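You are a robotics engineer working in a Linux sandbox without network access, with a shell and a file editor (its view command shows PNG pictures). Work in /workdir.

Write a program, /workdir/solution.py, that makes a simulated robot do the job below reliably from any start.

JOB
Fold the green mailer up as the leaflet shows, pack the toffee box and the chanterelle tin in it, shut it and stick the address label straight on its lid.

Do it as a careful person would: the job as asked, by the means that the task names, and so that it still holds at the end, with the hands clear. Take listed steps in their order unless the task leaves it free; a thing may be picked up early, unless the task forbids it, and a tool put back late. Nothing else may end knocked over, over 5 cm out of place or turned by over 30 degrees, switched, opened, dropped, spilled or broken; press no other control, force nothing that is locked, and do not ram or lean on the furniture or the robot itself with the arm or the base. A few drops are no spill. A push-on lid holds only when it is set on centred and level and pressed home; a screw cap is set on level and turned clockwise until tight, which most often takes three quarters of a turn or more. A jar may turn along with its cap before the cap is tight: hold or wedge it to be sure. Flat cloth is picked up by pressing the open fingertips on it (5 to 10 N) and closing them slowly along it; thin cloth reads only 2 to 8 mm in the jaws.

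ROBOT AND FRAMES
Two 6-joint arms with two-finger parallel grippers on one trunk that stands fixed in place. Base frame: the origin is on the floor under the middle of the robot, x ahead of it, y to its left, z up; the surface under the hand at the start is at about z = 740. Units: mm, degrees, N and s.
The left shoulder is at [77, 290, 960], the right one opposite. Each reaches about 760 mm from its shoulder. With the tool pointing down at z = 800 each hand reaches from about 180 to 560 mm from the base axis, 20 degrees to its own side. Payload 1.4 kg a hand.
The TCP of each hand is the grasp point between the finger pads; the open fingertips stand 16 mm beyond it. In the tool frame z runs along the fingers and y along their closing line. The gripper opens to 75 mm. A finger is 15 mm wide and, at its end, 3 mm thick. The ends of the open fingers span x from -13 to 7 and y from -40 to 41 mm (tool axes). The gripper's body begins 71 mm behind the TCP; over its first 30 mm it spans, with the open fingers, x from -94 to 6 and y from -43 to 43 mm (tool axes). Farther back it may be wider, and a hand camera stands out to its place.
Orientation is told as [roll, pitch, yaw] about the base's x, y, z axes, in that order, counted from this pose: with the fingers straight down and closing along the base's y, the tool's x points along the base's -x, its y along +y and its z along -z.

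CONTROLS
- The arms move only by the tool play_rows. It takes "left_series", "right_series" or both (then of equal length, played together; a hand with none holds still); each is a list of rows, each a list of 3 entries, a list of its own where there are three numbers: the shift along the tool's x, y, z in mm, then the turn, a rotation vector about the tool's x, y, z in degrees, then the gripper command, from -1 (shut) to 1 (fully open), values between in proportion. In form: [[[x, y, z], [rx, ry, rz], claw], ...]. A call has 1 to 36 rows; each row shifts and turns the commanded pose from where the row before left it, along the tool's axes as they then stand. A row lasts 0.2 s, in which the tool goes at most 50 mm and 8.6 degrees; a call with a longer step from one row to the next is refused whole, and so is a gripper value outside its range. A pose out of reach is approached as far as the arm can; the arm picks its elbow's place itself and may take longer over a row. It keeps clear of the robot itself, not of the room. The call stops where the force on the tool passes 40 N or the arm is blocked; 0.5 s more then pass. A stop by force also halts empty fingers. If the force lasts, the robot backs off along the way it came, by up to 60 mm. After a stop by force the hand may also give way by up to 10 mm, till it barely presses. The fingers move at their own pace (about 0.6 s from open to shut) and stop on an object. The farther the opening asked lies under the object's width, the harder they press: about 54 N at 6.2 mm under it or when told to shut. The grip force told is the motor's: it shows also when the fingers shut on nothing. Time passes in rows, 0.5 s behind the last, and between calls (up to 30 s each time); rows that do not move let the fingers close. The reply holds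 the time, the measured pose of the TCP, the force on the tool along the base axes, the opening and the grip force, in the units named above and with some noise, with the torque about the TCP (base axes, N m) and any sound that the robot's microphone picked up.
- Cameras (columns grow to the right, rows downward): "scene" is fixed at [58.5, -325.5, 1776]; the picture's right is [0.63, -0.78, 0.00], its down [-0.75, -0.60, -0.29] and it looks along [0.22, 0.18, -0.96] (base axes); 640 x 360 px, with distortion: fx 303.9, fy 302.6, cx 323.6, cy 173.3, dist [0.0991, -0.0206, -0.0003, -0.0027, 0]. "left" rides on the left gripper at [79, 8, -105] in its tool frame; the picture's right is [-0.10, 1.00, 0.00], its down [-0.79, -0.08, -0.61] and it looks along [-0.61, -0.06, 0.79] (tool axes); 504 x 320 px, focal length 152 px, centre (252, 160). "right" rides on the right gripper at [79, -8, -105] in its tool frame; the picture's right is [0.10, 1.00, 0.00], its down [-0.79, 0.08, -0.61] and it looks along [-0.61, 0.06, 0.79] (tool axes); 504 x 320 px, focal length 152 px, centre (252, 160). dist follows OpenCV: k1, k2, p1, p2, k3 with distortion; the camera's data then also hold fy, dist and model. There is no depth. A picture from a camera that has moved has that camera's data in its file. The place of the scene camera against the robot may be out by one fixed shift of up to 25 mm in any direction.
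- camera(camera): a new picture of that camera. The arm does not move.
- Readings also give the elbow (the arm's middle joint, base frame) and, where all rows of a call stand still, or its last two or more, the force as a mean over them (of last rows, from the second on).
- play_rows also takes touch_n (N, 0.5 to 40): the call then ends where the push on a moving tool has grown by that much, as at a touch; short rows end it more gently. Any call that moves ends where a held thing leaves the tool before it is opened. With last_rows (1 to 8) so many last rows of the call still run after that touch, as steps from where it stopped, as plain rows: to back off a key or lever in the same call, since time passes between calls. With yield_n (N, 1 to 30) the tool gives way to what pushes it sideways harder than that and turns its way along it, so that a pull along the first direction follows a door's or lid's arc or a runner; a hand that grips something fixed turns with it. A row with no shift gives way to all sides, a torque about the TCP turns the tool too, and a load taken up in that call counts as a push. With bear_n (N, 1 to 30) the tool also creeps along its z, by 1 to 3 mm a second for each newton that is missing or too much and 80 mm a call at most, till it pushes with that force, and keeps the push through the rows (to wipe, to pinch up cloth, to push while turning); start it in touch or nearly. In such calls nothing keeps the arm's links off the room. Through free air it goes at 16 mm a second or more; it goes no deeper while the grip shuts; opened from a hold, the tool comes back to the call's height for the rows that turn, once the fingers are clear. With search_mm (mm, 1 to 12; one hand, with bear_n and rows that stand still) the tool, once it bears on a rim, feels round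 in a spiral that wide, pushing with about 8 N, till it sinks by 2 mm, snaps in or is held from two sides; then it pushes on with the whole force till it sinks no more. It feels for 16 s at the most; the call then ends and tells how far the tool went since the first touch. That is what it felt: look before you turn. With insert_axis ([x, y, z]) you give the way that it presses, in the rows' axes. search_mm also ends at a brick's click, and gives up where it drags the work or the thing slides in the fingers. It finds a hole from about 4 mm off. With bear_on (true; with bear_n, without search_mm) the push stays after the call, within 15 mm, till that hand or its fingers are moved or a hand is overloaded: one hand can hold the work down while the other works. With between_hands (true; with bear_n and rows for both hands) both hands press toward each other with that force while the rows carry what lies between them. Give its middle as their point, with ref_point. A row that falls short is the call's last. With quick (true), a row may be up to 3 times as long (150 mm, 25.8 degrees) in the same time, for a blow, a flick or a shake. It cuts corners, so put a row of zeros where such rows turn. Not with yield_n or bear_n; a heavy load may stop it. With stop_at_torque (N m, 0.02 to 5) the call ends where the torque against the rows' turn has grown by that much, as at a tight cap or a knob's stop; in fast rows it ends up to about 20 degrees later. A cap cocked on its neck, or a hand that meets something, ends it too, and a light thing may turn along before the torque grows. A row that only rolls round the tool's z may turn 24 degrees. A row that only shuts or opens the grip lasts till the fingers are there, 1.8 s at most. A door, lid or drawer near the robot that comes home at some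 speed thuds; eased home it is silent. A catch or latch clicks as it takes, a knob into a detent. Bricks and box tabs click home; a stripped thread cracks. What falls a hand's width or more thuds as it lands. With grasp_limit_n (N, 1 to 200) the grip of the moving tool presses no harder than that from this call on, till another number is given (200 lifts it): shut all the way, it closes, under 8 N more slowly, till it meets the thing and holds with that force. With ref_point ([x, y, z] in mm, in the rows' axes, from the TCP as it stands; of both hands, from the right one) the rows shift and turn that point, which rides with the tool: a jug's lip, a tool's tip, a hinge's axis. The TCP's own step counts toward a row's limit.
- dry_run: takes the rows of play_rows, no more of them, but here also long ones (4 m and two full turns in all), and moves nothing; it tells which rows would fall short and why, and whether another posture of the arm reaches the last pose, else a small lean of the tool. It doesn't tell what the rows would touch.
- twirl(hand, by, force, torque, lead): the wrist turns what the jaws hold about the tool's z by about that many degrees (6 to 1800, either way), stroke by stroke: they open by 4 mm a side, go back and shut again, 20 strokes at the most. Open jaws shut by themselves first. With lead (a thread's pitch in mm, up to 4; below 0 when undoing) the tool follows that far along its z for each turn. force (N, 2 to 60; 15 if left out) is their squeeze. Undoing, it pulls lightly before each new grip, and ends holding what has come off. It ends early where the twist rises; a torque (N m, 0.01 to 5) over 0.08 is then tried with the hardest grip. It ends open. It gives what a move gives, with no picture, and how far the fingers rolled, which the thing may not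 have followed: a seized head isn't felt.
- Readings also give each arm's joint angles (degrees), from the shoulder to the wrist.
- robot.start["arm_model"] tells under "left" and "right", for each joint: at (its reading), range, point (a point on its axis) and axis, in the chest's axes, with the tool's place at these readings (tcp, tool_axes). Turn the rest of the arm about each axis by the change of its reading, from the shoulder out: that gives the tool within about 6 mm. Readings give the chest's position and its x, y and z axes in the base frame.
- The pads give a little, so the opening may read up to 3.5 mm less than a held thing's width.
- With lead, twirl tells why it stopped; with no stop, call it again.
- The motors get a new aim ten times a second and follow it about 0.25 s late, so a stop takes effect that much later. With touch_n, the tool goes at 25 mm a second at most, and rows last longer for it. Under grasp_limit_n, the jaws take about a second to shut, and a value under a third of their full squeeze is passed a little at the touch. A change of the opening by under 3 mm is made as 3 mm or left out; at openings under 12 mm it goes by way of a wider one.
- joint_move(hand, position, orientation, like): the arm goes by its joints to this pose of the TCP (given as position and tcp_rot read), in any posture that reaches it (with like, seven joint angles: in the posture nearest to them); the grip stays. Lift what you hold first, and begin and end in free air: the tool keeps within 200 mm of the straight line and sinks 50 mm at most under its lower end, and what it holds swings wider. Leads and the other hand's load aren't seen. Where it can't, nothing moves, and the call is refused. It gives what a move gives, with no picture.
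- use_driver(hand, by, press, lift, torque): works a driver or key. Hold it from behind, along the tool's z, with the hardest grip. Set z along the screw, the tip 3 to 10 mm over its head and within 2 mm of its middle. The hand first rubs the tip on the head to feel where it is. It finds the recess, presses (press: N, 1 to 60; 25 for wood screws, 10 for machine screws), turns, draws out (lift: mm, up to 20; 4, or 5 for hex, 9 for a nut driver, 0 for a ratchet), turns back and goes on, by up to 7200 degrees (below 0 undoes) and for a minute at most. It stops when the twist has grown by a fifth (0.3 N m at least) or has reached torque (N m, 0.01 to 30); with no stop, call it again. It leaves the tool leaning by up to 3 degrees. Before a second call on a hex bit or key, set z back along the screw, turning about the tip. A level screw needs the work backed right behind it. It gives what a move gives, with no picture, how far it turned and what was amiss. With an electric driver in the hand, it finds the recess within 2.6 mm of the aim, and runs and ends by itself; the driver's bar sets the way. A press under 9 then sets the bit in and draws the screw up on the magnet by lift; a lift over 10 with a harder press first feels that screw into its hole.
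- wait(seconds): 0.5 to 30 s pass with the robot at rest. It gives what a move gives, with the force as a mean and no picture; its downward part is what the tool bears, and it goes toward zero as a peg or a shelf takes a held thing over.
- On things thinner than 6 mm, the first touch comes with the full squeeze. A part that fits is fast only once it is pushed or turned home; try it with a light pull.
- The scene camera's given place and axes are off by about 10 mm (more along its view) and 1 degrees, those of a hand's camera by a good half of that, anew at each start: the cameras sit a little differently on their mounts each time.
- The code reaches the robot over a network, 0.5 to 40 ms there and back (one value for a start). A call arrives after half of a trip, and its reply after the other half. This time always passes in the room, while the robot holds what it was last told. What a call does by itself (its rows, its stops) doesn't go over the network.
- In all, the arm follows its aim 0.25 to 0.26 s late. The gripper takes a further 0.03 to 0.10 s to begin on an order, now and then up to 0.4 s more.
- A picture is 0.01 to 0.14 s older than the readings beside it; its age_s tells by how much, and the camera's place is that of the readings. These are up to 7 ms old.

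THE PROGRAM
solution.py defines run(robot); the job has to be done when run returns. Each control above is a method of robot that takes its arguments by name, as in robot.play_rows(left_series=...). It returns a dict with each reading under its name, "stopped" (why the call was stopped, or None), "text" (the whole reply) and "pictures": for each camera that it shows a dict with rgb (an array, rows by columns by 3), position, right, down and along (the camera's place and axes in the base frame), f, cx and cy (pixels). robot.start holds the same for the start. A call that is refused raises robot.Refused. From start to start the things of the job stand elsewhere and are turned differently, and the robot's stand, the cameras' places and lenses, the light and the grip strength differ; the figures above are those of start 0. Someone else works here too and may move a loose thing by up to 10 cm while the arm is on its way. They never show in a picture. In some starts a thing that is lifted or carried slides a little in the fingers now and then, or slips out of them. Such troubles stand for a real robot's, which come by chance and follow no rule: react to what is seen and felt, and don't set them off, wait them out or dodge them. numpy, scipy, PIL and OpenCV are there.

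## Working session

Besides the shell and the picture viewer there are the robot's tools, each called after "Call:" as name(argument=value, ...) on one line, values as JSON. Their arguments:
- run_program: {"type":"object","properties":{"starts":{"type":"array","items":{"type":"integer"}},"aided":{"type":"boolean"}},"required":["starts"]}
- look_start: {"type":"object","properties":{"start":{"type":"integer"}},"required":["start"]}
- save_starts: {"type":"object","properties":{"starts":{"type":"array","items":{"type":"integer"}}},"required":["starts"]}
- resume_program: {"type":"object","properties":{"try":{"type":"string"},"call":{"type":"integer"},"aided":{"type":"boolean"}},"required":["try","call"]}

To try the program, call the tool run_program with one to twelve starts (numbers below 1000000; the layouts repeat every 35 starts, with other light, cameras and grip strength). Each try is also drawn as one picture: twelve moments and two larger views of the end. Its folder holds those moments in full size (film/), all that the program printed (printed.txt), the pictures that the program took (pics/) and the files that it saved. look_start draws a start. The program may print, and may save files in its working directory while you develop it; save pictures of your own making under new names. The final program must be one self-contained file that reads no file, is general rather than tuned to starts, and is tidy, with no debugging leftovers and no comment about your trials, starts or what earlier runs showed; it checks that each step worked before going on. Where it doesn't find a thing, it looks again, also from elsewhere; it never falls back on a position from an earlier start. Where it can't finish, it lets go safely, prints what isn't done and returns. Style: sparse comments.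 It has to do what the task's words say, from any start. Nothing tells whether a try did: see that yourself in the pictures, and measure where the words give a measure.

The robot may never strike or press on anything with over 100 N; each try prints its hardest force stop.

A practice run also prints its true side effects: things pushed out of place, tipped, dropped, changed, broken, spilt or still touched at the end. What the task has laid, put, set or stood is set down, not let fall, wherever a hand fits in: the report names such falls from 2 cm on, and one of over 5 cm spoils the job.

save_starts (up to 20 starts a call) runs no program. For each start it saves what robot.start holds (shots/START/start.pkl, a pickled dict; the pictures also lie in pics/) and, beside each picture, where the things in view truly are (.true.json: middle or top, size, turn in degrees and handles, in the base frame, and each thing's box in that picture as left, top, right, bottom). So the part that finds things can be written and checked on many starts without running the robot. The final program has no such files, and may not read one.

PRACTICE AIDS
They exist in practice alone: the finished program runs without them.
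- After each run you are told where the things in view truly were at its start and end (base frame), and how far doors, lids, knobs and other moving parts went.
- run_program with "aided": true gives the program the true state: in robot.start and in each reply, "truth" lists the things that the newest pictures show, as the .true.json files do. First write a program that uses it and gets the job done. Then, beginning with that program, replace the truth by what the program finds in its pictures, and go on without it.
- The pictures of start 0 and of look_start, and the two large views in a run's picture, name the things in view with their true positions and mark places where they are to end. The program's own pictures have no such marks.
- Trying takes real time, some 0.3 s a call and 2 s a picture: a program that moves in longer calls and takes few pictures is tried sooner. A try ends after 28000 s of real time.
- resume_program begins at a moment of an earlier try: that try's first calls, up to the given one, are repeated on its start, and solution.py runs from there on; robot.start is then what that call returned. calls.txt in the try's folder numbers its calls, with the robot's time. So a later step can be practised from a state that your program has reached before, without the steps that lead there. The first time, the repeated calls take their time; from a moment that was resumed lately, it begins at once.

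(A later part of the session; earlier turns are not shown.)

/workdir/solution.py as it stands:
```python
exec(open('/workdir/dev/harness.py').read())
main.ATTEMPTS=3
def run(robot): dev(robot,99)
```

```bash
cd /workdir; cat src/e_bench.py
```

```text
# ------------------------------------------------ looking and getting about

SURVEY = [pose(*spec, gap=OPEN) for spec in (
    ((300, 140, 220), 0, 0, 0), ((290, 300, 190), -5, 0, 0), ((420, 360, 170), 0, 0, -30),
    ((470, 300, 160), 10, -15, 45), ((480, 230, 140), 25, 10, 100), ((420, 280, 130), 0, 48, 88),
    ((330, 220, 130), 5, 40, 20), ((420, 130, 140), 40, 10, 10), ((330, 170, 150), 0, 0, 45))]
WATCH = [((-70, 210, 170), 0, 10, 60), ((-110, 150, 210), 0, 0, 20), ((0, 250, 150), 0, 25, 85)]
HANGING = {LEFT: 25, RIGHT: 100}  # how far the goods and the label reach beyond the fingertips
SLIDING = 0.4  # friction of card on the table
SLIP = 0.3  # how much farther a fingertip goes than the blank that it drags
FEEDER = block(np.linspace(-57, 87, 9), np.linspace(-60, 60, 7), [0, -25, -50])
PRESSABLE = [((-52, -78), (275, 78)), ((-52, -220), (53, 220)), ((-52, -140), (99, 140))]
PRESS_POINTS = lifted(grid(range(-30, 260, 35), range(-190, 191, 38)), 3)
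FOLD_RANGES = {"front": range(0, 121, 8), "back": range(0, 121, 8), "lid": range(-56, 95, 7), "tuck": range(0, 150, 10),
               "ear": range(-70, 121, 10), "wing": range(0, 150, 10), "outer": range(0, 91, 10)}


def near(place, other, mm, deg):
    return norm(place[:2] - other[:2]) < mm and abs(wrap(place[2] - other[2])) < deg


def trails(points, places):
    """The ways of fingertips that drag the blank by these points, and how far they keep from its rim."""
    frames, local = [Frame.on_table(*place) for place in places], [points]
    for before, after in zip(frames, frames[1:]):
        local.append(local[-1] + SLIP * (local[-1] - after.local(before.world(local[-1]))))
    inside = np.max([-box_distance(np.array(local)[..., :2], *corners) for corners in PRESSABLE], axis=0)
    return np.stack([frame.world(p) for frame, p in zip(frames, local)], 1), inside.min(0)


def good_points(name, frame):
    length, width, height = GOODS[name]
    return frame.world(block(np.linspace(-0.5, 0.5, 7) * length, np.linspace(-0.5, 0.5, 4) * width, [height]))


class Bench:
    """Knows where things are and moves the hands among them."""

    def __init__(self, robot):
        self.hands = Hands(robot)
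        self.arms = {arm.side: arm for arm in self.hands.arms}
        self.mailer = self.label = self.site = None
        self.folds, self.goods = {}, {}
        self.worked = []  # folds that have been worked on since they were last seen
        self.holds = {}  # side: the stroke by which that hand holds the mailer
        self.loads = {}  # side: the poses that would put back what that hand carries
        self.handled = set()  # goods that have been picked up
        self.rolled = set()  # sides whose wall has been worked on

    def tour(self, poses):
        views = []
        for p in poses:
            self.hands.travel({arm: BASE.put([p], arm.side) for arm in self.hands.arms})
            views += [View(self.hands, arm) for arm in self.hands.arms]
        return views

    def look(self, unsure=(), anywhere=False):
        """Measures the mailer from where the hands are. unsure: folds that may stand at any angle."""
        views = [View(self.hands, arm) for side, arm in self.arms.items() if side not in self.holds]

        def fit(place):
            place, folds, count, share = fit_card(views, place, self.folds)
            for name in unsure:
                folds[name] = scan_fold(views, Frame.on_table(*place), {name: 0, **folds}, name, FOLD_RANGES[name.split()[-1]])
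            if unsure:
                place, folds, count, share = fit_card(views, place, folds)
            return share * (count > 20), Frame.on_table(*place), folds

        best = fit(self.mailer.place)
        for start in [self.mailer.place] + [None] * anywhere:
            if best[0] < 0.8:
                other = fit(find_card(views, self.folds, start))
                best = other if other[0] > best[0] + 0.03 else best
        if best[0] > 0.6:
            self.mailer, self.folds = best[1:]
        return best[0] > 0.6

    def locate(self, *unsure):
        """Looks, and if need be looks again from elsewhere; False if the hands had to move for that."""
        unsure = [*self.worked, *unsure]
        at_once = self.look(unsure) or self.look_around(unsure)
        self.worked = []
        return at_once

    def look_around(self, unsure=()):
        for spot in WATCH:
            for side in set(self.arms) - set(self.holds):
                self.stand_by(side, spot)
            if self.look(unsure, anywhere=True):
                return False
        raise Setback("the mailer is not to be seen as it should be")

    def obstacles(self, side):
        return np.vstack([gripper_points([self.arms[-side].now]), self.label.world(FEEDER),
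                          card_points(self.mailer, self.folds), card_points(self.mailer, self.folds, rim=False),
                          *(good_points(*good) for good in self.goods.items())])

    def fly(self, side, goal):
        """Takes a hand through the air to a pose, by a way that passes everything."""
        arm, points = self.arms[side], self.obstacles(side)
        start = arm.now._replace(gap=arm.goal.gap)
        goal = goal._replace(gap=0) if side in self.loads else goal
        below = HANGING[side] * (side in self.loads)

        def room(p):
            corners = gripper_points([p])
            return min(clearance(p, points), corners[:, 2].min() - TABLE, self.site.room(corners, feeder=False) + 10)

        def raised(p, height, back=0):
            p = shifted(p, -back * p.R[:, 2])
            return arm.eased([shifted(p, Z * max(0, TABLE + height - p.p[2]))])[0]

        aside = self.watch_pose(side, WATCH[0])._replace(gap=start.gap)
        ways = [[goal]] + [[raised(start, height, back), *via, raised(goal, height, back), goal]
                           for via in ([], [aside]) for back in (0, 70) for height in (110, 170, 260)]
        needed, rated = min(20 + below, room(start), room(goal)) - 4, []
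        for way in ways:
            rated.append(min(map(room, arm.sweep([start, *way]))))
            if rated[-1] >= needed:
                break
        if arm.margin([goal]) < 0 or not self.hands.travel({arm: ways[np.argmax(rated)]}):
            raise Setback(f"the {arm.name} hand did not get to its place")

    def watch_pose(self, side, spot, beyond=20):
        (dx, dy, z), *angles = spot
        x, y, _ = self.mailer.origin
        at = np.clip(x + dx, 270, 430), max(side * y + dy, beyond), z
        return self.arms[side].eased(BASE.put([pose(at, *angles, gap=OPEN)], side))[0]

    def stand_by(self, side, spot=WATCH[0]):
        self.fly(side, self.watch_pose(side, spot))

    def make_way(self, side, points):
        """Takes a hand aside if it is idle and near these points."""
        hand = gripper_points([self.arms[side].now])
        if side not in {*self.holds, *self.loads} and cKDTree(points[:, :2]).query(hand[:, :2])[0].min() < 55:
            self.fly(side, self.watch_pose(side, WATCH[0], max(20, (side * points[:, 1]).max() + 160)))

    def approach(self, stroke):
        """Hovers for a stroke till the mailer is seen from there where it was expected."""
        poor_view = False
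        for _ in range(4):
            expected = self.mailer.place
            self.make_way(-stroke.side, gripper_points(self.mailer.put(stroke.poses)))
            self.fly(stroke.side, self.mailer.put(stroke.hover)[0])
            if not self.look() and not poor_view:
                self.look_around()
                poor_view = near(self.mailer.place, expected, 20, 8)
            elif near(self.mailer.place, expected, 20, 8):
                return
        raise Setback("the mailer does not stay in place")

    def play(self, stroke, *parts, frame=None):
        arm = self.arms[stroke.side]
        if not self.hands.go(arm, (frame or self.mailer).put(sum(parts, [])), stroke.step):
            raise Setback(f"the {arm.name} hand was stopped")

    def drive(self, stroke, most, holder=None):
        arm = self.arms[stroke.side]
        if not self.hands.drive(arm, self.mailer.put(stroke.work), stroke.step, most, holder):
            raise Setback(f"the {arm.name} hand was stopped")

    def perform(self, stroke, seconds, holder=None):
        """With a holder, the hand makes up in the end for what that one gave way."""
        self.approach(stroke)
        first = holder and holder.now
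        self.play(stroke, stroke.hover, stroke.enter, stroke.work)
        if holder:
            self.play(stroke, self.mailer.put(stroke.work[-1:]), frame=holder.motion(first))
        self.hands.wait(seconds)
        self.play(stroke, stroke.leave)

    def hold(self, stroke, thickness=None):
        if self.holds.get(stroke.side) is stroke:
            return
        self.release(stroke.side)
        self.approach(stroke)
        self.play(stroke, stroke.hover, stroke.enter, stroke.work)
        self.holds[stroke.side] = stroke
        if thickness and not thickness[0] < self.arms[stroke.side].gap < thickness[1]:
            raise Setback("the jaws missed the card")

    def release(self, side):
        if side in self.holds:
            stroke = self.holds.pop(side)
            self.play(stroke, stroke.leave)

    def carry(self, side, place):
        """Slides the mailer over the table in the hand that pinches it."""
        if near(self.mailer.place, place, 8, 3):
            return
        held, start = self.holds[side].work[-1], self.mailer.place
        way = interpolated([start, vec(*place[:2], start[2] + wrap(place[2] - start[2]))], (15, 15, 5))
        poses = [Frame.on_table(*p).put([held._replace(force=-3 * Z)])[0] for p in way[1:]]
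        card = placed(card_points(LOCAL, self.folds), way).reshape(-1, 3)
        self.make_way(-side, np.vstack([gripper_points(poses), card[card[:, 2] > self.arms[-side].now.p[2] - 30]]))
        self.mailer = Frame.on_table(*place)
        if not self.hands.go(self.arms[side], poses + self.mailer.put([held])):
            self.mailer = Frame.on_table(*way[np.argmin(norm([p.p - self.arms[side].now.p for p in poses]))])
            raise Setback("the mailer could not be moved on")

    def on_blank(self, side, way, height=0, down=0):
        """A fingertip along a way over the blank; leaning, it presses softly."""
        tips = (way + (height - TABLE) * Z) * (1, side, 1)
        steps = np.diff(tips, axis=0, prepend=tips[:1])
        poses = [pose(p, np.interp(p[0], [220, 360], [-25, 5]), 35, force=down * (SLIDING * step / (norm(step) + 1) - Z))
                 for p, step in zip(tips, steps)]
        return [self.arms[side].eased([p])[0] for p in BASE.put(poses, side)]

    def press_points(self, leg):
        """The best two points to drag the blank by along this leg, and how well they will do."""
        def rate(side, way):
            poses = self.on_blank(side, way)
            return min(2 * self.arms[side].margin(poses), self.site.room(gripper_points(poses)),
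                       self.site.inland(way).min() - 25, 15)

        ways, inside = trails(PRESS_POINTS, leg)
        usable = inside > min(14, np.sort(inside)[-8])
        points, ways = PRESS_POINTS[usable], ways[usable][:, np.linspace(0, len(leg) - 1, 4).astype(int)]
        left, right = (np.minimum([rate(side, way) for way in ways], inside[usable] - 8) for side in (LEFT, RIGHT))
        abreast, apart = (ways[:, None] - ways)[..., 1].min(2), norm(points[:, None] - points)
        score = np.minimum(np.minimum.outer(left, right), np.minimum(abreast - 100, (apart - 170) / 4)) + apart / 100
        return score.max(), points[list(np.unravel_index(score.argmax(), score.shape))]

    def drag(self, place):
        """Slides the flat blank under two fingertips, leg by leg."""
        def tips(side, part, *how):
            return self.on_blank(side, ways[side][part], *how)

        def together(step, *parts):
            paths = {arm: sum((tips(side, *part) for part in parts), []) for side, arm in self.arms.items()}
            if not self.hands.go_both(paths, step):
                raise Setback("the blank could not be moved")

        first, whole, last = slice(1), slice(None), slice(-1, None)
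        for done in range(9):
            if near(self.mailer.place, place, 14 + 2 * done, 5 + done / 2):
                return
            route = self.site.route(self.mailer.place, place, self.folds, self.goods.values())
            spun = np.abs(route[:, 2] - route[0, 2])
            legs = [route[spun <= most] for most in (90, 70, 50, 25)]
            options = [(*self.press_points(leg), leg) for leg in {len(leg): leg for leg in legs}.values()]
            _, points, leg = max(options, key=lambda option: min(option[0], 8) + abs(option[2][-1, 2] - route[0, 2]) / 20)
            ways = dict(zip((LEFT, RIGHT), trails(points, leg)[0]))
            for side in sorted(self.arms, key=lambda side: side * (self.arms[side].now.p - ways[side][0])[1]):
                self.fly(side, tips(side, first, 70)[0])
            if not (self.locate() and near(self.mailer.place, leg[0], 15, 6)):
                continue
            leg[0] += (*(self.mailer.place - leg[0])[:2], wrap(self.mailer.heading - leg[0, 2]))
            ways = dict(zip((LEFT, RIGHT), trails(points, leg)[0]))
            together(8, (first, 12), (first, 0), (first, 0, 8))
            self.mailer = Frame.on_table(*leg[len(leg) // 2])
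            together(15, (whole, 0, 8))
            self.mailer = Frame.on_table(*leg[-1])
            together(12, (last, 0, 4), (last, 0), (last, 8), (last, 70))
            self.locate()
        raise Setback("the blank does not get to its place")

    def shove(self, place):
        """Slides the shut box between two fingertips."""
        def tips(side, places, *how):
            return [self.arms[side].eased(Frame.on_table(*p).put([beside_box(*how)], side))[0] for p in places]

        def together(*legs):
            paths = {arm: sum((tips(side, *leg) for leg in legs), []) for side, arm in self.arms.items()}
            if not self.hands.go_both(paths, 10):
                raise Setback("the box could not be moved")

        for side in self.arms:
            self.fly(side, tips(side, [self.mailer.place], 25, 110)[0])
        self.locate()
        way = interpolated([self.mailer.place, place], (15, 15, 5))
        together((way[:1], 25, 110), (way[:1], 15, 25), (way[:1], 0, 25, 2), (way, 0, 25, 5))
        together((way[-1:], 0, 25), (way[-1:], 15, 25), (way[-1:], 25, 110))
        self.mailer = Frame.on_table(*place)
        self.locate()

    def withdraw(self):
        """Lets go of the mailer, puts back what is carried and takes both hands clear."""
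        for side, arm in self.arms.items():
            if side in self.loads:
                continue
            here = arm.now._replace(gap=min(arm.gap + 25, OPEN) if arm.gap > 1 else 0)
            self.hands.go(arm, [here], grasp_limit_n=200)
            self.hands.go(arm, arm.eased([shifted(here, 15 * Z - 60 * here.R[:, 2])]))
        self.holds = {}
        for side, poses in list(self.loads.items()):
            self.fly(side, poses[0])
            self.hands.go(self.arms[side], poses, 10)
            del self.loads[side]
        for side in self.arms:
            self.stand_by(side)
```

```bash
cd /workdir; cat src/f_job.py
```

```text
# ----------------------------------------------------------------- the job

ATTEMPTS = 5
HAND = {LEFT: "left", RIGHT: "right"}
ONE_PLY, TWO_PLY, WING_PLY = (0.8, 6), (5, 14), 2.6
SPOTS = lifted(grid(np.arange(180, 620, 15), np.arange(60, 780, 15)), TABLE)
LOOKOUTS = lifted(grid((280, 420, 560), (140, 290, 440, 590)), TABLE)


def expect(condition, trouble):
    if not condition:
        raise Setback(trouble)


class Job(Bench):
    crease_depth = 162

    def steps(self):
        return [("find the mailer, the goods and the label", self.survey),
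                ("make room for folding", self.make_room),
                ("raise the front wall", self.raise_front),
                ("raise the back wall", self.raise_back),
                ("fold the right ears in", lambda: self.fold_ears(RIGHT)),
                ("fold the left ears in", lambda: self.fold_ears(LEFT)),
                ("fold the left side wall", lambda: self.fold_side(LEFT)),
                ("fold the right side wall", lambda: self.fold_side(RIGHT)),
                *((f"pack the {name}", lambda name=name: self.pack(name)) for name in GOODS),
                ("fold the lid's flaps", self.fold_flaps),
                ("shut the lid", self.shut),
                ("stick the label on", self.stick_label),
                ("rub the label down", self.rub_label)]

    def attempt(self, step):
        for again in range(ATTEMPTS):
            try:
                if again and self.site:
                    self.withdraw()
                    self.locate()
                step()
                return True
            except Setback as trouble:
                print(f"Setback: {trouble}.")
        return False

    def survey(self):
        views = self.tour(SURVEY)
        mailer = calibrate(self.hands.arms, views, find_card(views, {}))
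        expect(mailer, "the flat mailer was not found")
        label = find_label(views[1:8:2]) or find_label(views[1::2])
        expect(label, "the label was not found")
        self.mailer, self.label, self.site = mailer, label, Site(self.arms, label, table_edges(views), mailer)
        self.places, place = {}, None
        for name, stage in STAGES.items():
            self.places[name] = place = self.site.choose(stage, place)
        self.places["nudging"] = self.site.choose(NUDGING, self.places["front wall"])
        for name in GOODS:
            self.goods[name] = find_good(views, name) or self.seek(name, LOOKOUTS.mean(0))

    # The goods

    def seek(self, name, around):
        """Looks for one of the goods with the left hand's camera, if need be all over that side of the table."""
        found = find_good([View(self.hands, self.arms[LEFT])], name)
        for spot in [around - 40 * X, *LOOKOUTS[np.argsort(norm(LOOKOUTS - around))]]:
            if not found:
                self.fly(LEFT, self.above(spot, 170))
                found = find_good([View(self.hands, self.arms[LEFT])], name)
        expect(found, f"the {name} is not to be seen")
        return found

    def see_good(self, name):
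        """Finds one of the goods anew; False if it did not lie where it was expected."""
        expected = self.goods[name].origin
        self.goods[name] = self.seek(name, expected)
        return norm(self.goods[name].origin - expected) < 20

    def above(self, point, height, down=0):
        return self.arms[LEFT].eased(BASE.put([pose((*point[:2], height), force=(0, 0, -down))]))[0]

    def grasp(self, name):
        """The frame and tilt to take one of the goods by, or None if it lies out of reach."""
        arm, box, options = self.arms[LEFT], Frame.on_table(*self.places["packing"]), []
        around = np.vstack([good_points(*good) for good in self.goods.items() if good[0] != name] + [BASE.origin])
        for frame in (self.goods[name].sub(deg=deg) for deg in (90, -90)):
            for tilt in range(0, 41, 5):
                poses = frame.put(pick_up(tilt, OPEN).poses)
                margin = min(arm.margin(poses + box.put(lay_in(tilt, 3, OPEN).poses)),
                             self.site.room(gripper_points(poses)), *(clearance(p, around) for p in poses))
                options.append((min(margin, 12) - abs(tilt - 15) / 20, frame, tilt))
        score, *best = max(options, key=lambda option: option[0])
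        return best if score > 3 else None

    def parking(self, name, points):
        """How bad the best spot is that one of the goods can be slid to, clear of these points; and that spot."""
        here, spots, busy = self.goods[name].origin, SPOTS[:, :2], cKDTree(points[:, :2])
        others = [good_points(*good) for good in self.goods.items() if good[0] != name]
        in_way = cKDTree(np.vstack(others + [card_points(self.mailer, self.folds)])[:, :2])
        ways = here[:2] + (spots - here[:2]) * np.linspace(0, 1, 12)[:, None, None]
        passing = in_way.query(ways)[0]
        reach = norm(spots - self.arms[LEFT].base[:2])
        lack = [100 - busy.query(spots)[0], 5 * (60 - self.site.inland(spots)), 90 - passing[-1],
                (min(60, passing[0, 0]) - passing.min(0)) / 2, reach - 420, 250 - reach]
        cost = 10 * np.maximum(lack, 0).sum(0) + norm(spots - here[:2])
        return cost.min(), SPOTS[cost.argmin()]

    def feel_top(self, point, height):
        """Sets the fingertip straight down on something of about this height; gives the height it met."""
        arm = self.arms[LEFT]
        self.hands.go(arm, [self.above(point, height + 15)])
        for _ in range(3):
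            top = self.above(point, height)
            self.hands.go(arm, [shifted(top, -Z * (4 + 4 * arm.give(top, -Z)))], 8)
            height = arm.now.p[2] - TABLE
            if arm.now.p[2] > arm.goal.p[2] + 3:
                break
        return height

    def slide(self, name, spot):
        arm, height = self.arms[LEFT], GOODS[name][2]
        self.make_way(RIGHT, gripper_points([self.above(p, height) for p in (self.goods[name].origin, spot)]))
        self.fly(LEFT, self.above(self.goods[name].origin, 95))
        if self.see_good(name):
            way = np.linspace(self.goods[name].origin, spot, 8)
            heights = np.linspace(self.feel_top(way[0], height), height, 8)
            self.hands.go(arm, [self.above(p, z, 12) for p, z in zip(way, heights)], 12)
            self.hands.go(arm, [self.above(spot, height, 5), self.above(spot, height), self.above(spot, height + 10),
                                self.above(spot, 110)])
            self.goods[name] = Frame(spot, self.goods[name].R)
            self.see_good(name)

    def arrange(self, points, wanted=None):
        """Slides the goods clear of these points, and the wanted one to where it can be taken."""
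        def distance(name, points):
            return cKDTree(points[:, :2]).query(good_points(name, self.goods[name])[:, :2])[0].min()

        for _ in range(6):
            moves = [(*self.parking(name, points), name) for name in self.goods
                     if distance(name, points) < 28 or name == wanted and not self.grasp(name)]
            if not moves:
                return
            _, spot, name = min(moves, key=lambda move: move[0])
            way = np.linspace(self.goods[name].origin, spot, 20)
            for other in set(self.goods) - {name}:
                if distance(other, way) < min(50, distance(other, way[:1]) - 5):
                    name, spot = other, self.parking(other, np.vstack([points, way]))[1]
            if norm(spot - self.goods[name].origin) < 20:
                return
            self.slide(name, spot)

    def make_room(self):
        route = self.site.route(self.mailer.place, self.places["nudging"], {})
        points = [placed(card_points(LOCAL, {}), route).reshape(-1, 3)]
        for name in list(STAGES)[:6]:
            cloud = self.site.cloud(stage_moves(STAGES[name]), STAGES[name].folds)
            points.append(placed(cloud[cloud[:, 2] < 35], self.places[name][None])[0])
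        self.arrange(thinned(np.vstack(points)))

    def take_good(self, name):
        """Grips one of the goods and lifts it; gives the hand's tilt."""
        arm, width = self.arms[LEFT], GOODS[name][1]
        for _ in range(4):
            if not self.grasp(name):
                self.arrange(card_points(self.mailer, self.folds), name)
            expect(self.grasp(name), f"the {name} is out of reach")
            frame, tilt = self.grasp(name)
            hover = frame.put(pick_up(tilt, OPEN).hover)
            self.make_way(RIGHT, gripper_points(hover))
            self.fly(LEFT, hover[0])
            if self.see_good(name) and self.grasp(name) and abs(wrap(self.grasp(name)[0].heading - frame.heading)) < 25:
                break
        else:
            raise Setback(f"the {name} does not stay in place")
        frame, pick = self.grasp(name)[0], pick_up(tilt, OPEN)
        self.play(pick, pick.hover, pick.enter, frame=frame)
        self.hands.grip(arm, 0, grasp_limit_n=20)
        self.hands.wait(1)
        expect(abs(arm.gap - width + 1.5) < 5, f"the jaws missed the {name}")
        self.loads[LEFT] = frame.put(pick.leave + pick.work + pick.enter[::-1] + pick.hover)
        self.handled.add(name)
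        self.play(pick, pick.leave, frame=frame)
        return tilt

    def in_box(self, name):
        length, width, _ = GOODS[name]
        self.fly(LEFT, self.mailer.put([pose((-5, 0, 100), 0, 15, 90, width + 10)])[0])
        view = View(self.hands, self.arms[LEFT])
        inside = self.mailer.world(block(np.arange(-48, 49, 4), np.arange(-80, 81, 4), [30]))
        return 16 * view.sample(coloured(view, name), view.pixels(inside), 0).sum() > 0.12 * length * width

    def pack(self, name):
        arm, width = self.arms[LEFT], GOODS[name][1]
        height = 3 + sum(size[2] for other, size in GOODS.items() if other not in self.goods)

        def check_grip():
            if arm.gap < width - 8:
                del self.loads[LEFT]
                raise Setback(f"the {name} slipped out")

        if LEFT in self.holds or not near(self.mailer.place, self.places["packing"], 25, 8):
            self.take_to("packing", TWO_PLY)
            self.release(LEFT)
        if not (name in self.handled and self.in_box(name)):
            lay = lay_in(self.take_good(name), height, width + 10)
            check_grip()
            self.approach(lay)
            check_grip()
            self.play(lay, lay.hover, lay.enter)
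            check_grip()
            self.play(lay, lay.work)
            del self.loads[LEFT]
            self.hands.grip(arm, width + 10, grasp_limit_n=200)
            self.play(lay, lay.leave)
            expect(self.in_box(name), f"the {name} does not lie in the box")
        del self.goods[name]

    # The mailer

    def take_to(self, stage, thickness):
        carrier = STAGES[stage].carrier
        self.release(-carrier.side)
        self.hold(carrier, thickness)
        self.folds["front"] = 90
        self.carry(carrier.side, self.places[stage])

    def lift_flap(self, stroke):
        """Feels for the table beside a flap, then nudges it till the fingertip stays on its edge all the way up."""
        arm, offset = self.arms[stroke.side], 0
        for _ in range(4):
            self.approach(stroke)
            self.play(stroke, stroke.hover, stroke.enter, frame=self.mailer.sub(offset * Z))
            offset = np.clip(arm.now.p[2] - TABLE + 0.5, -12, 5)
            self.play(stroke, stroke.work, frame=self.mailer.sub(offset * Z))
            if abs(self.mailer.local(arm.now.p)[0]) > abs(stroke.work[-1].p[0]) - 7:
                self.hands.wait(3)
                return self.play(stroke, stroke.leave)
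            self.play(stroke, stroke.hover)
        raise Setback("the flap does not come up from the table")

    def raise_front(self):
        if self.folds.get("front", 0) > 75:
            return
        if self.folds.get("front", 0) < 15:
            self.drag(self.places["nudging"])
            self.hold(FRONT_HOLD)
            self.lift_flap(FRONT_NUDGE)
            self.folds["front"] = 8
        if not near(self.places["nudging"], self.places["front wall"], 8, 3):
            self.release(LEFT)
            self.drag(self.places["front wall"])
        self.hold(FRONT_HOLD)
        self.worked = ["front"]
        self.perform(FRONT_RAISE, 8)
        self.folds["front"] = WALLS_UP["front"]
        self.release(LEFT)
        self.stand_by(LEFT)
        self.locate()
        expect(self.folds["front"] > 75, "the front wall did not stay up")

    def raise_back(self):
        if not near(self.mailer.place, self.places["back wall"], 25, 8):
            self.take_to("back wall", ONE_PLY)
            self.release(LEFT)
        self.worked = ["back", "lid", "left back ear", "right back ear"]
        if self.folds.get("back", 0) < 25:
            self.hold(TUCK_HOLD)
            self.lift_flap(TUCK_NUDGE)
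            self.folds["tuck"] = 8
        self.hold(BACK_HOLD)
        self.approach(BACK_RAISE)
        self.play(BACK_RAISE, BACK_RAISE.poses)
        self.folds = {**WALLS_UP, "front": self.folds["front"]}
        crease = crease_back(self.crease_depth)
        self.drive(crease, 10)
        self.hands.wait(10)
        self.play(crease, crease.leave)
        self.release(RIGHT)
        self.stand_by(RIGHT)
        self.locate()
        self.crease_depth += np.clip(1.5 * (92 - self.folds["back"]), 0, 10) * (self.folds["back"] > 70)
        expect(self.folds["back"] > 86, "the back wall did not stay upright")

    def fold_ears(self, side):
        self.take_to("right ears" if side == RIGHT else "left side", ONE_PLY)
        self.press_ears(side, 60)

    def press_ears(self, side, below):
        """Folds in those ears of one side that stand at less than this angle."""
        for end, name in ((1, f"{HAND[side]} back ear"), (-1, f"{HAND[side]} front ear")):
            for least in below, 60, 60:
                if self.folds[name] < least:
                    self.worked = [name]
                    self.perform(fold_ear(side, end, min(self.folds[name], WALLS_UP[name])), 6, self.arms[-side])
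                    self.folds[name] = EARS_IN[name]
                    self.locate()
            expect(self.folds[name] > 60, f"the {name} did not stay in")

    def roll_side(self, side):
        """Rolls a side wall in and leaves it pinched."""
        arm, holder = self.arms[side], self.arms[-side]
        under, roll = slip_under(side), roll_wall(side)
        if side in self.rolled and self.folds.get(f"{HAND[side]} outer", 0) < 25:  # an ear may be blocking the wall
            self.press_ears(side, 180)
        if self.folds["back"] < 88 and side == LEFT:
            self.perform(level_ear(self.folds["back"]), 2)
            self.folds["back"] = TRAY["back"]
        self.approach(under)
        held, grip, edge = holder.goal, self.mailer.origin - holder.now.p, self.mailer.world((0, -side * HALF_WIDTH, 0))

        def hold(p):
            self.hands.go(holder, [p], 5)
            self.mailer = Frame.on_table(*(holder.now.p + grip)[:2], self.mailer.heading)

        tip = turn(self.mailer.R[:, 0], 5 if side == LEFT else -8)
        hold(Pose(edge + tip @ (held.p - edge), tip @ held.R, 0, 2 * Z))
        self.play(under, under.hover, under.enter)
        hold(held)
        self.hands.heard = ""
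        self.rolled.add(side)
        self.play(roll, roll.enter)
        self.worked = [f"{HAND[side]} outer"]
        if not self.hands.go(arm, self.mailer.put(roll.work), 2):  # the tabs' snap can stop the hands
            self.play(roll, roll.work[-1:])
        self.holds[side] = roll
        self.hands.wait(1)
        for height in 11, 22:
            if arm.gap > TWO_PLY[1]:
                self.hands.go(arm, self.mailer.put([astride(height, 32, 0, 42), astride(height, 0, 0, 42)], side), 3)
                self.hands.wait(1)
        hold(held)
        expect(TWO_PLY[0] < arm.gap < TWO_PLY[1], "the side wall did not roll in")
        self.folds.update({name: TRAY[name] for name in TRAY if name.startswith((HAND[side], "front", "back"))})

    def fold_side(self, side):
        self.take_to(f"{HAND[side]} side", ONE_PLY if side == LEFT else TWO_PLY)
        if f"{HAND[side]} inner" in self.folds:
            self.hold(pinch_side(side), TWO_PLY)
        else:
            self.roll_side(side)
        for gap, push in (9.2, 14), (9.7, 16), (8.7, 18), (9.2, 20):
            if "click" not in self.hands.heard:
                self.seat_tabs(side, gap, push)
        self.release(side)
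        expect("click" in self.hands.heard, "the wall's tabs did not click home")

    def seat_tabs(self, side, gap, push):
        """The jaws, barely pinching, keep the tabs over their slots while the palm presses them in."""
        def go(step, *specs):
            self.hands.go(self.arms[side], self.mailer.put([astride(*spec) for spec in specs], side), step)
            self.hands.wait(1)

        go(4, (20, 14))
        go(4, (20, gap))
        go(1.5, (9, gap, push))
        go(3, (9, 14, push), (20, 14))

    @property
    def lid_angle(self):
        return self.folds["back"] - 90 + self.folds["lid"]

    def crease_wing(self, side):
        """Folds a wing flat onto the lid and keeps hold of both."""
        stroke = fold_wing(side)
        for _ in range(3):
            self.release(side)
            self.approach(stroke)
            self.play(stroke, stroke.hover, stroke.enter)
            self.drive(stroke, 3, self.arms[-side])
            self.holds[side] = stroke
            if self.arms[side].gap > WING_PLY:
                self.folds[f"{HAND[side]} wing"] = 170
                return self.hands.wait(3)
        raise Setback(f"the {HAND[side]} wing did not fold")

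    def fold_flaps(self):
        self.stand_by(LEFT)
        self.locate("lid")
        grab = grab_lid(max(self.lid_angle, -25))
        if self.arms[RIGHT].margin(self.mailer.put(grab.poses)) < 5:
            self.take_to("packing", TWO_PLY)
            self.release(LEFT)
        self.worked = ["tuck", "left wing", "right wing"]
        self.hold(grab, ONE_PLY)
        self.folds["lid"] = LID_WORK
        self.carry(RIGHT, self.places["flaps"])
        if self.folds["tuck"] < 55:
            self.perform(fold_tuck(), 6)
            self.folds["tuck"] = 75
        for side in LEFT, RIGHT:
            self.crease_wing(side)
        self.release(RIGHT)
        self.folds["right wing"] = 100
        self.carry(LEFT, self.places["shutting"])
        self.release(LEFT)
        self.folds.update({"left wing": 100, "lid": -5})
        self.stand_by(LEFT)
        self.locate("lid")
        expect(min(self.folds["left wing"], self.folds["right wing"]) > 70 and self.folds["tuck"] > 50, "a flap did not stay folded")

    def place_box(self, stage):
        """Shoves the box to a better place for this stage, if it stands badly."""
        moves = stage_moves(stage._replace(carrier=None))
        for _ in range(3):
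            here = self.site.rate(moves, stage.folds, self.mailer.place[None])[0]
            if here > 30:
                return
            place = self.site.choose(stage._replace(carrier=None), self.mailer.place)
            if self.site.rate(moves, stage.folds, place[None])[0] < here + 8:
                return
            self.release(LEFT)
            self.shove(place)

    def see_lid(self):
        self.locate("lid", "tuck")

    def shut(self):
        self.see_lid()
        self.place_box(STAGES["shutting"])
        press = press_lid()
        if self.lid_angle < 68:
            self.hold(BACKSTOP)
            self.approach(tuck_in(self.lid_angle, 70))
            tuck = tuck_in(self.lid_angle, 70)
            self.play(tuck, tuck.hover, tuck.enter)
            self.drive(tuck, 5)
        else:
            self.approach(press)
            self.play(press, press.hover, press.enter)
        self.play(press, press.work)
        self.release(LEFT)
        self.hands.wait(12)
        self.play(press, press.leave)
        self.folds = dict(SHUT)
        for side in self.arms:
            self.stand_by(side)
        self.see_lid()
        expect(self.lid_angle > 82 and self.folds["tuck"] > 75, "the lid did not stay shut")
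        self.folds = dict(SHUT)

    # The label

    def see_label(self):
        """Finds the label anew with the right hand's camera."""
        found = find_label([View(self.hands, self.arms[RIGHT])])
        for spot in [] if found else BASE.put(SURVEY[1:5], RIGHT):
            self.fly(RIGHT, spot)
            found = find_label([View(self.hands, self.arms[RIGHT])])
            if found:
                break
        expect(found, "the label is not to be seen on its feeder")
        stayed = near(found.place, self.label.place, 15, 8)
        self.label = self.site.label = found
        return stayed

    def peeling(self):
        """The pitch and yaw of the hand that best reach the label."""
        def rate(way):
            poses = self.label.put(peel(*way).poses)
            margin = min(self.arms[RIGHT].margin(poses[:-1]), self.site.room(gripper_points(poses), feeder=False))
            return min(margin, 10) - abs(way[0] - 25) / 10 + way[1] / 60
        return max(((pitch, yaw) for pitch in range(0, 46, 5) for yaw in (90, -90)), key=rate)

    def take_label(self):
        """Peels the label off its feeder while the left hand holds the box; gives the yaw of the grip."""
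        arm = self.arms[RIGHT]
        for _ in range(4):
            pitch, yaw = self.peeling()
            self.place_box(labelling(yaw))
            self.hold(BOX_HOLD)
            stroke = peel(pitch, yaw)
            self.fly(RIGHT, self.label.put(stroke.hover)[0])
            if self.see_label():
                break
        self.play(stroke, stroke.hover, stroke.enter, stroke.work, frame=self.label)
        self.hands.wait(1)
        self.hands.go(arm, self.label.put(stroke.leave[:2]) + arm.eased(self.label.put(stroke.leave[2:])), 8)
        expect(View(self.hands, arm).whiteness(self.label) < 0.5, "the label stayed on its feeder")
        self.loads[RIGHT] = self.label.sub(-LABEL_PLACE).put(lay_label(yaw).poses)
        return yaw

    def stick_label(self):
        lay = lay_label(self.take_label())
        expect(self.hands.travel({self.arms[RIGHT]: self.mailer.put(lay.hover)}), "the label could not be carried over")
        self.look()
        self.play(lay, lay.hover, lay.enter)
        del self.loads[RIGHT]
        self.play(lay, lay.work)
        self.play(lay, lay.leave)

    def rub_label(self):
        self.stand_by(RIGHT)
        self.locate()
        expect(View(self.hands, self.arms[RIGHT]).whiteness(self.mailer.sub(LABEL_PLACE)) > 0.5, "the label is not on the lid")
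        self.release(LEFT)
        self.fly(LEFT, self.mailer.put(wipe(0).hover)[0])
        for stroke in wipe(0), wipe(-24), wipe(24):
            self.play(stroke, stroke.poses)
        self.stand_by(LEFT)
        self.see_lid()
        expect(self.lid_angle > 82, "the lid has come open")


def run(robot):
    job = Job(robot)
    steps = job.steps()
    while steps and job.attempt(steps[0][1]):
        steps.pop(0)
    if job.site:
        job.attempt(job.withdraw)
    print("Not done: " + "; ".join(what for what, _ in steps) + "." if steps else "Done.")
```

```bash
cd /workdir; cat /tmp/lb.py; ls runs | tail -12; python3 /tmp/lb.py 102_start41 102_start44 | cut -c1-260
```

```text
import sys; sys.path.insert(0,'/workdir')
import main; from main import *
exec(open('/workdir/dev/hooks.py').read())
for d in sys.argv[1:]:
    d=glob.glob('runs/'+d+'*')[0]
    job,n,tr=pickle.load(open(d+'/step11.pk','rb')); n2=pickle.load(open(d+'/step12.pk','rb'))[1]
    st,lg=pickle.load(open(d+'/rec.pk','rb')); T=dict(tr); print(d)
    for i,(name,kw,r) in list(enumerate(lg))[n2-9:n2]:
        T.update({t['name'].replace('green mailer ',''):t for t in r.get('truth',[])})
        m=T['lid']; l=T['address label']; arm=job.hands.right
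        if name!='camera': arm.read(r)
        p=arm.now
        print(i+1,name,'tip',p.p.round(),'gap',arm.gap,'lab',l['centre'],l['yaw'],l['foot_top_z'],'in hand',((l['centre']-p.p)@p.R).round(),'lid',m['centre'],r.get('right_contact_force'))
101_start53
101_start59
101_start66
101_start85
102_start39
102_start41
102_start44
102_start46
102_start56
102_start59
102_start62
102_start64
runs/102_start41
337 wait tip [ 359. -312.  828.] gap 0.8 lab [408.0, -288.0, 832.0] -70.0 [815.0, 849.0] in hand [ -8. -50.  21.] lid [388.0, -7.0, 800.0] [1.6, 2.6, 3.4]
338 play_rows tip [ 385. -303.  943.] gap 0.6 lab [410.0, -296.0, 910.0] -74.0 [852.0, 968.0] in hand [  1. -10.  41.] lid [388.0, -7.0, 800.0] [-0.1, -0.3, -1.0]
339 camera tip [ 385. -303.  943.] gap 0.6 lab [410.0, -296.0, 910.0] -74.0 [852.0, 968.0] in hand [  1. -10.  41.] lid [388.0, -7.0, 800.0] None
340 play_rows tip [398. -34. 919.] gap 0.6 lab [410.0, -28.0, 884.0] -87.0 [825.0, 942.0] in hand [-5.  3. 37.] lid [388.0, -7.0, 800.0] [-2.3, -4.9, -1.1]
341 camera tip [398. -34. 919.] gap 0.6 lab [410.0, -28.0, 884.0] -87.0 [825.0, 942.0] in hand [-5.  3. 37.] lid [388.0, -7.0, 800.0] None
342 play_rows tip [397. -35. 887.] gap 0.6 lab [417.0, -28.0, 856.0] -87.0 [802.0, 910.0] in hand [-6. -6. 37.] lid [388.0, -7.0, 800.0] [0.8, 0.5, 0.8]
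343 play_rows tip [353. -39. 821.] gap 0.0 lab [411.0, -30.0, 803.0] -88.0 [800.0, 806.0] in hand [ -5. -46.  41.] lid [388.0, -7.0, 800.0] [0.4, -1.4, 0.2]
344 play_rows tip [355. -37. 821.] gap 0.0 lab [411.0, -30.0, 803.0] -88.0 [800.0, 806.0] in hand [ -4. -43.  40.] lid [388.0, -7.0, 800.0] [-1.8, -2.6, -0.7]
345 play_rows tip [288. -41. 872.] gap 16.0 lab [411.0, -30.0, 803.0] -88.0 [800.0, 806.0] in hand [ -3. -83. 115.] lid [388.0, -7.0, 800.0] [0.6, 0.3, -1.5]
runs/102_start44
335 play_rows tip [ 326. -370.  827.] gap 0.4 lab [369.0, -342.0, 832.0] -53.0 [815.0, 850.0] in hand [-2. 48. 18.] lid [393.0, -71.0, 800.0] [2.5, 3.8, 1.8]
336 wait tip [ 326. -370.  827.] gap 0.4 lab [369.0, -342.0, 832.0] -53.0 [815.0, 849.0] in hand [-2. 48. 18.] lid [393.0, -71.0, 800.0] [1.6, 1.7, 1.3]
337 play_rows tip [ 352. -352.  945.] gap 0.4 lab [372.0, -342.0, 913.0] -53.0 [860.0, 967.0] in hand [-3.  8. 38.] lid [393.0, -71.0, 800.0] [0.3, -0.5, -1.2]
338 camera tip [ 352. -352.  945.] gap 0.4 lab [372.0, -342.0, 913.0] -53.0 [860.0, 967.0] in hand [-3.  8. 38.] lid [393.0, -71.0, 800.0] None
339 play_rows tip [404. -96. 922.] gap 0.4 lab [419.0, -88.0, 892.0] -75.0 [838.0, 945.0] in hand [ 4.  2. 34.] lid [393.0, -71.0, 800.0] [0.0, -0.8, 1.9]
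340 camera tip [404. -96. 922.] gap 0.4 lab [419.0, -88.0, 892.0] -75.0 [838.0, 945.0] in hand [ 4.  2. 34.] lid [393.0, -71.0, 800.0] None
341 play_rows tip [405. -89. 889.] gap 0.4 lab [420.0, -81.0, 859.0] -75.0 [806.0, 913.0] in hand [ 5.  2. 34.] lid [393.0, -71.0, 800.0] [0.9, -0.6, 1.2]
342 play_rows tip [366. -99. 823.] gap 0.4 lab [406.0, -85.0, 825.0] -75.0 [804.0, 846.0] in hand [ 4. 39. 16.] lid [393.0, -71.0, 800.0] [1.4, -0.8, 0.7]
343 play_rows tip [ 298. -115.  875.] gap 16.3 lab [395.0, -88.0, 803.0] -75.0 [802.0, 805.0] in hand [  4.  61. 107.] lid [393.0, -71.0, 800.0] [0.5, 0.3, -0.7]
```

```bash
cd /workdir; cat dev/harness.py; cat /tmp/park.py; cat /tmp/sum.py
```

```text
# dev solution: exec'd from solution.py. Pickles the Job after each step so that resume_program can go on from there.
import sys,importlib,numpy as np
sys.path.insert(0,'/workdir'); sys.dont_write_bytecode=True
import main; importlib.reload(main)
exec(open('/workdir/dev/hooks.py').read())
from main import *
LOG=open('log.txt','w')
def log(*a): print(*a,file=LOG,flush=True)
def short(n): return ''.join(w[0] for w in n.split()) if ' ' in n else n[:2]
TN={'front':'front wall','back':'back wall','lid':'lid','tuck':'tuck flap'}
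for h in('left','right'): TN.update({f'{h} front ear':f'{h} front ear',f'{h} back ear':f'{h} back ear',f'{h} wing':f'{h} lid wing',f'{h} outer':f'{h} outer wall',f'{h} ridge':f'{h} wall top',f'{h} inner':f'{h} inner wall'})
def truth(r):
    m=r.truth.get('green mailer'); return np.array([*m['centre'][:2],wrap(m['yaw']+90)]) if m else np.zeros(3)
def tfolds(r): return ' '.join(f"{short(k)}{r.truth[v]['now']:.0f}" for k,v in TN.items() if v in r.truth and abs(r.truth[v]['now'])>1)
_fit=main.fit_card; FIT=[]
VIEWS=[]
def fit_card2(*a):
    o=_fit(*a); FIT.append(o); VIEWS[:]=a[0]; return o
main.fit_card=fit_card2
_look=Bench.look
def look(s,scans=(),anywhere=False):
    FIT.clear(); t0=time.time(); before=s.mailer.place; f0=dict(s.folds); ok=_look(s,scans,anywhere); r=s.hands.robot; e=s.mailer.place-truth(r); e[2]=wrap(e[2]); d=s.mailer.place-before; d[2]=wrap(d[2])
    log(f' [{r.n}] look',ok,s.mailer.place.round(),'d',d.round(),'err',e.round(),[(int(f[2]),round(float(f[3]),2)) for f in FIT],
        ' '.join(f"{short(k)}{v:.0f}/{r.truth.get(TN[k],{}).get('now',np.nan):.0f}" for k,v in s.folds.items() if k.split()[-1] not in('ridge','inner')))
    pickle.dump(dict(views=[(v.arm,v.joints,v.rgb.astype(np.uint8),v.hidden,v.table,v.focal,v.centre) for v in VIEWS],before=before,f0=f0,place=s.mailer.place,folds=s.folds,scans=scans,truth=r.truth),open(f'look{r.n}.pk','wb'))
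    return ok
Bench.look=look
_play=Hands.play
def play(s,paths,**k):
    ok=_play(s,paths,**k); r=s.robot
    for a in paths:
        if np.linalg.norm(a.goal.force)>0 or not ok:
            log(f' [{r.n}]',a.name[0],'' if ok else 'FAILED','off',(a.now.p-a.goal.p).round(1),'F',a.goal.force.round(),'felt',np.round(r.last.get(a.name+'_contact_force',[0])),'gap',a.gap)
    return ok
Hands.play=play
def labinfo(r):
    t=r.truth['address label']; M=Frame.on_table(*truth(r)); return f"label {M.local(t['centre']).round()} {wrap(t['yaw']+90-M.heading)} {t['foot_top_z']} lid {r.truth['lid']['now']}"
def goodsinfo(r):
    M=Frame.on_table(*truth(r)); return ' '.join(f"{n[:3]}{M.local(r.truth[n]['centre']).round()}{wrap(r.truth[n]['yaw']-M.heading):.0f}" for n in GOODS if n in r.truth)
def mprint(*a): log('!!',f'[{RR[0].n}]',*a)
main.print=mprint; RR=[None]
_sg=Job.see_good
def see_good(s,name):
    o=_sg(s,name); r=s.hands.robot; t=r.truth[name]; log(f' [{r.n}] good',name[:3],o,s.goods[name].place.round(),'err',(s.goods[name].origin[:2]-t['centre'][:2]).round(),round((s.goods[name].heading-t['yaw']+90)%180-90)); return o
Job.see_good=see_good
_sl=Job.see_label
def see_label(s):
    o=_sl(s); r=s.hands.robot; t=r.truth['address label']; log(f' [{r.n}] label',o,s.label.place.round(),'err',(s.label.origin[:2]-t['centre'][:2]).round(),round(wrap(s.label.heading-t['yaw']-90),1),s.peeling()); return o
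Job.see_label=see_label
_w=View.whiteness
def whiteness(s,l): o=_w(s,l); log('  whiteness',round(o,2)); return o
View.whiteness=whiteness
def dev(robot,last=99,state=None):
    if state:
        d=sorted(glob.glob(f'/workdir/runs/{state[0]:03d}_*'+(f'start{state[2]}' if len(state)>2 else '')))[0]
        job,n,tr=pickle.load(open(f'{d}/step{state[1]}.pk','rb')); r=Rec(robot,n); r.truth={**tr,**r.truth}; job.hands.robot=r; first=state[1]+1
        for a in job.hands.arms: a.table=getattr(a,'table',np.array([215,196,166.] if a.side>0 else [175,163,137.]))
        if not hasattr(job.site,'edges'): job.site.edges=np.array([[-1,0,255.],[0,1,-430]])
        for side,k in job.holds.items():
            for v in vars(main).values():
                if isinstance(v,Stroke) and v.side==k.side and len(v.poses)==len(k.poses) and np.allclose([p.p for p in v.poses],[p.p for p in k.poses]): job.holds[side]=v
    else: r=Rec(robot); job=Job(r); first=0
    RR[0]=r
    if not hasattr(job,'rolled'): job.rolled=set()
    if 'walls' in getattr(job,'places',{}): job.places['nudging']=job.places['front wall']=job.places['back wall']=job.places['walls']
    try:
        for i,(what,step) in list(enumerate(job.steps()))[first:last+1]:
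            t0=time.time(); log('==',i,what); ok=job.attempt(step)
            log('##',i,'ok' if ok else 'FAIL',f'@{r.n} {time.time()-t0:.0f}s',truth(r),tfolds(r) if i>1 else '',labinfo(r) if i>11 else '',goodsinfo(r) if i in(8,9) else '')
            if not ok or i==min(last,len(job.steps())-1): print(i,'ok' if ok else 'FAIL',r.n,labinfo(r) if i>11 else '')
            if i==0 and ok: log({k:v.round() for k,v in job.places.items()},'label',job.label.place,{k:v.place for k,v in job.goods.items()},'err',job.mailer.place-truth(r))
            if not ok: break
            job.hands.robot=None; pickle.dump((job,r.n,r.truth),open(f'step{i}.pk','wb')); job.hands.robot=r
        else:
            if last==99: job.attempt(job.withdraw)
    finally: r.save()
def auto(robot,last=99,states=()):
    """fresh start, or resume: picks the saved step (run,step,start) whose hands stand where the robot's do"""
    if 'arm_model' in robot.start and not states: return dev(robot,last)
    best=(1e9,None)
    for st in states:
        d=sorted(glob.glob(f'/workdir/runs/{st[0]:03d}_*start{st[2]}'))[0]; job=pickle.load(open(f'{d}/step{st[1]}.pk','rb'))[0]
        best=min(best,(sum(norm(a.reading[0]-a.reading[1]@TIP-robot.start[a.name+'_position']) for a in job.hands.arms),st))
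    log('resume match',best)
    dev(robot,last,best[1] if best[0]<6 else None)
import os; os.environ['OMP_NUM_THREADS']='1'; os.environ['OPENBLAS_NUM_THREADS']='1'
import sys,json; os.makedirs('/tmp/mock',exist_ok=True); os.chdir('/tmp/mock'); sys.path.insert(0,'/workdir/dev')
exec(open('/workdir/dev/harness.py').read()); from mock2 import Mock
def dry(st):
    r=Rec(Mock(st)); J=Job(r); T={}
    for f in glob.glob(f'/workdir/shots/{st}/pics/*.true.json'):
        for t in json.load(open(f))['things']: T[t['name']]=t
    l=T['address label']; m=T['green mailer']; J.mailer=Frame.on_table(*m['centre'][:2],m['yaw']+90); J.label=Frame.on_table(*l['centre'][:2],l['yaw']+90,75)
    J.goods={n:Frame.on_table(*T[n]['centre'][:2],T[n]['yaw']) for n in GOODS}
    near=np.clip(min(min(g.origin[0] for g in J.goods.values())-70,l['centre'][0]-70,m['centre'][0]-90),170,315)
    J.site=Site(J.arms,J.label,np.array([[-1,0,near],[0,1,-l['centre'][1]-820]]),J.mailer); f=f'/tmp/mock/plan{st}.pk'
    if os.path.exists(f): J.places=pickle.load(open(f,'rb'))
    else:
        J.places={}; p=None
        for n,s in STAGES.items(): J.places[n]=p=J.site.choose(s,p)
        J.places['nudging']=J.site.choose(NUDGING,J.places['front wall'])
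        pickle.dump(J.places,open(f,'wb'))
    out=[]
    def slide(n,spot):
        way=np.linspace(J.goods[n].origin,spot,30); pts=np.vstack([good_points(n,Frame(p,J.goods[n].R)) for p in way])[:,:2]; t=cKDTree(pts)
        o=[t.query(good_points(*g)[:,:2])[0].min() for g in J.goods.items() if g[0]!=n]+[999]
        out.append(f'{n[:3]}{J.goods[n].origin[:2].astype(int)}>{spot[:2].astype(int)} o{o[0]:.0f} b{t.query(card_points(J.mailer,J.folds)[:,:2])[0].min():.0f} e{J.site.inland(spot):.0f}'); J.goods[n]=Frame(spot,J.goods[n].R)
    J.slide=slide; J.make_room()
    rt=J.site.route(J.mailer.place,J.places['nudging'],{},J.goods.values()); t=cKDTree(placed(card_points(LOCAL,{}),rt).reshape(-1,3)[:,:2])
    out.append('| route '+str([round(t.query(good_points(*g)[:,:2])[0].min()) for g in J.goods.items()])+' |')
    J.mailer=Frame.on_table(*J.places['packing']); J.folds=dict(TRAY)
    for n in GOODS:
        if not J.grasp(n): J.arrange(card_points(J.mailer,J.folds),n)
        if not J.grasp(n): out.append('NOGRASP '+n)
        del J.goods[n]
    print(st,*out,flush=True)
for st in sys.argv[1:]: dry(int(st))
import sys,glob,re
A=sys.argv[1:]
D=sorted(glob.glob('/workdir/runs/*'))[-int(A[0]):] if len(A[0])<3 else [d for a in A for d in glob.glob(f'/workdir/runs/{a}*')]
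for d in D:
    try: L=open(d+'/log.txt').read().split('\n')
    except: print(d,'no log'); continue
    ok=[l for l in L if l.startswith('##')]
    print('=====',d[14:],' '.join(l.split()[1]+l.split()[3] for l in ok),sum(int(l.split()[4][:-1]) for l in ok),'s')
    for l in L:
        if l.startswith('!!') or 'FAILED' in l or (l.startswith('  >') and 'heard: click' not in l): print('  ',l[:170])
    if ok: print('  ',ok[-1][:230])
```

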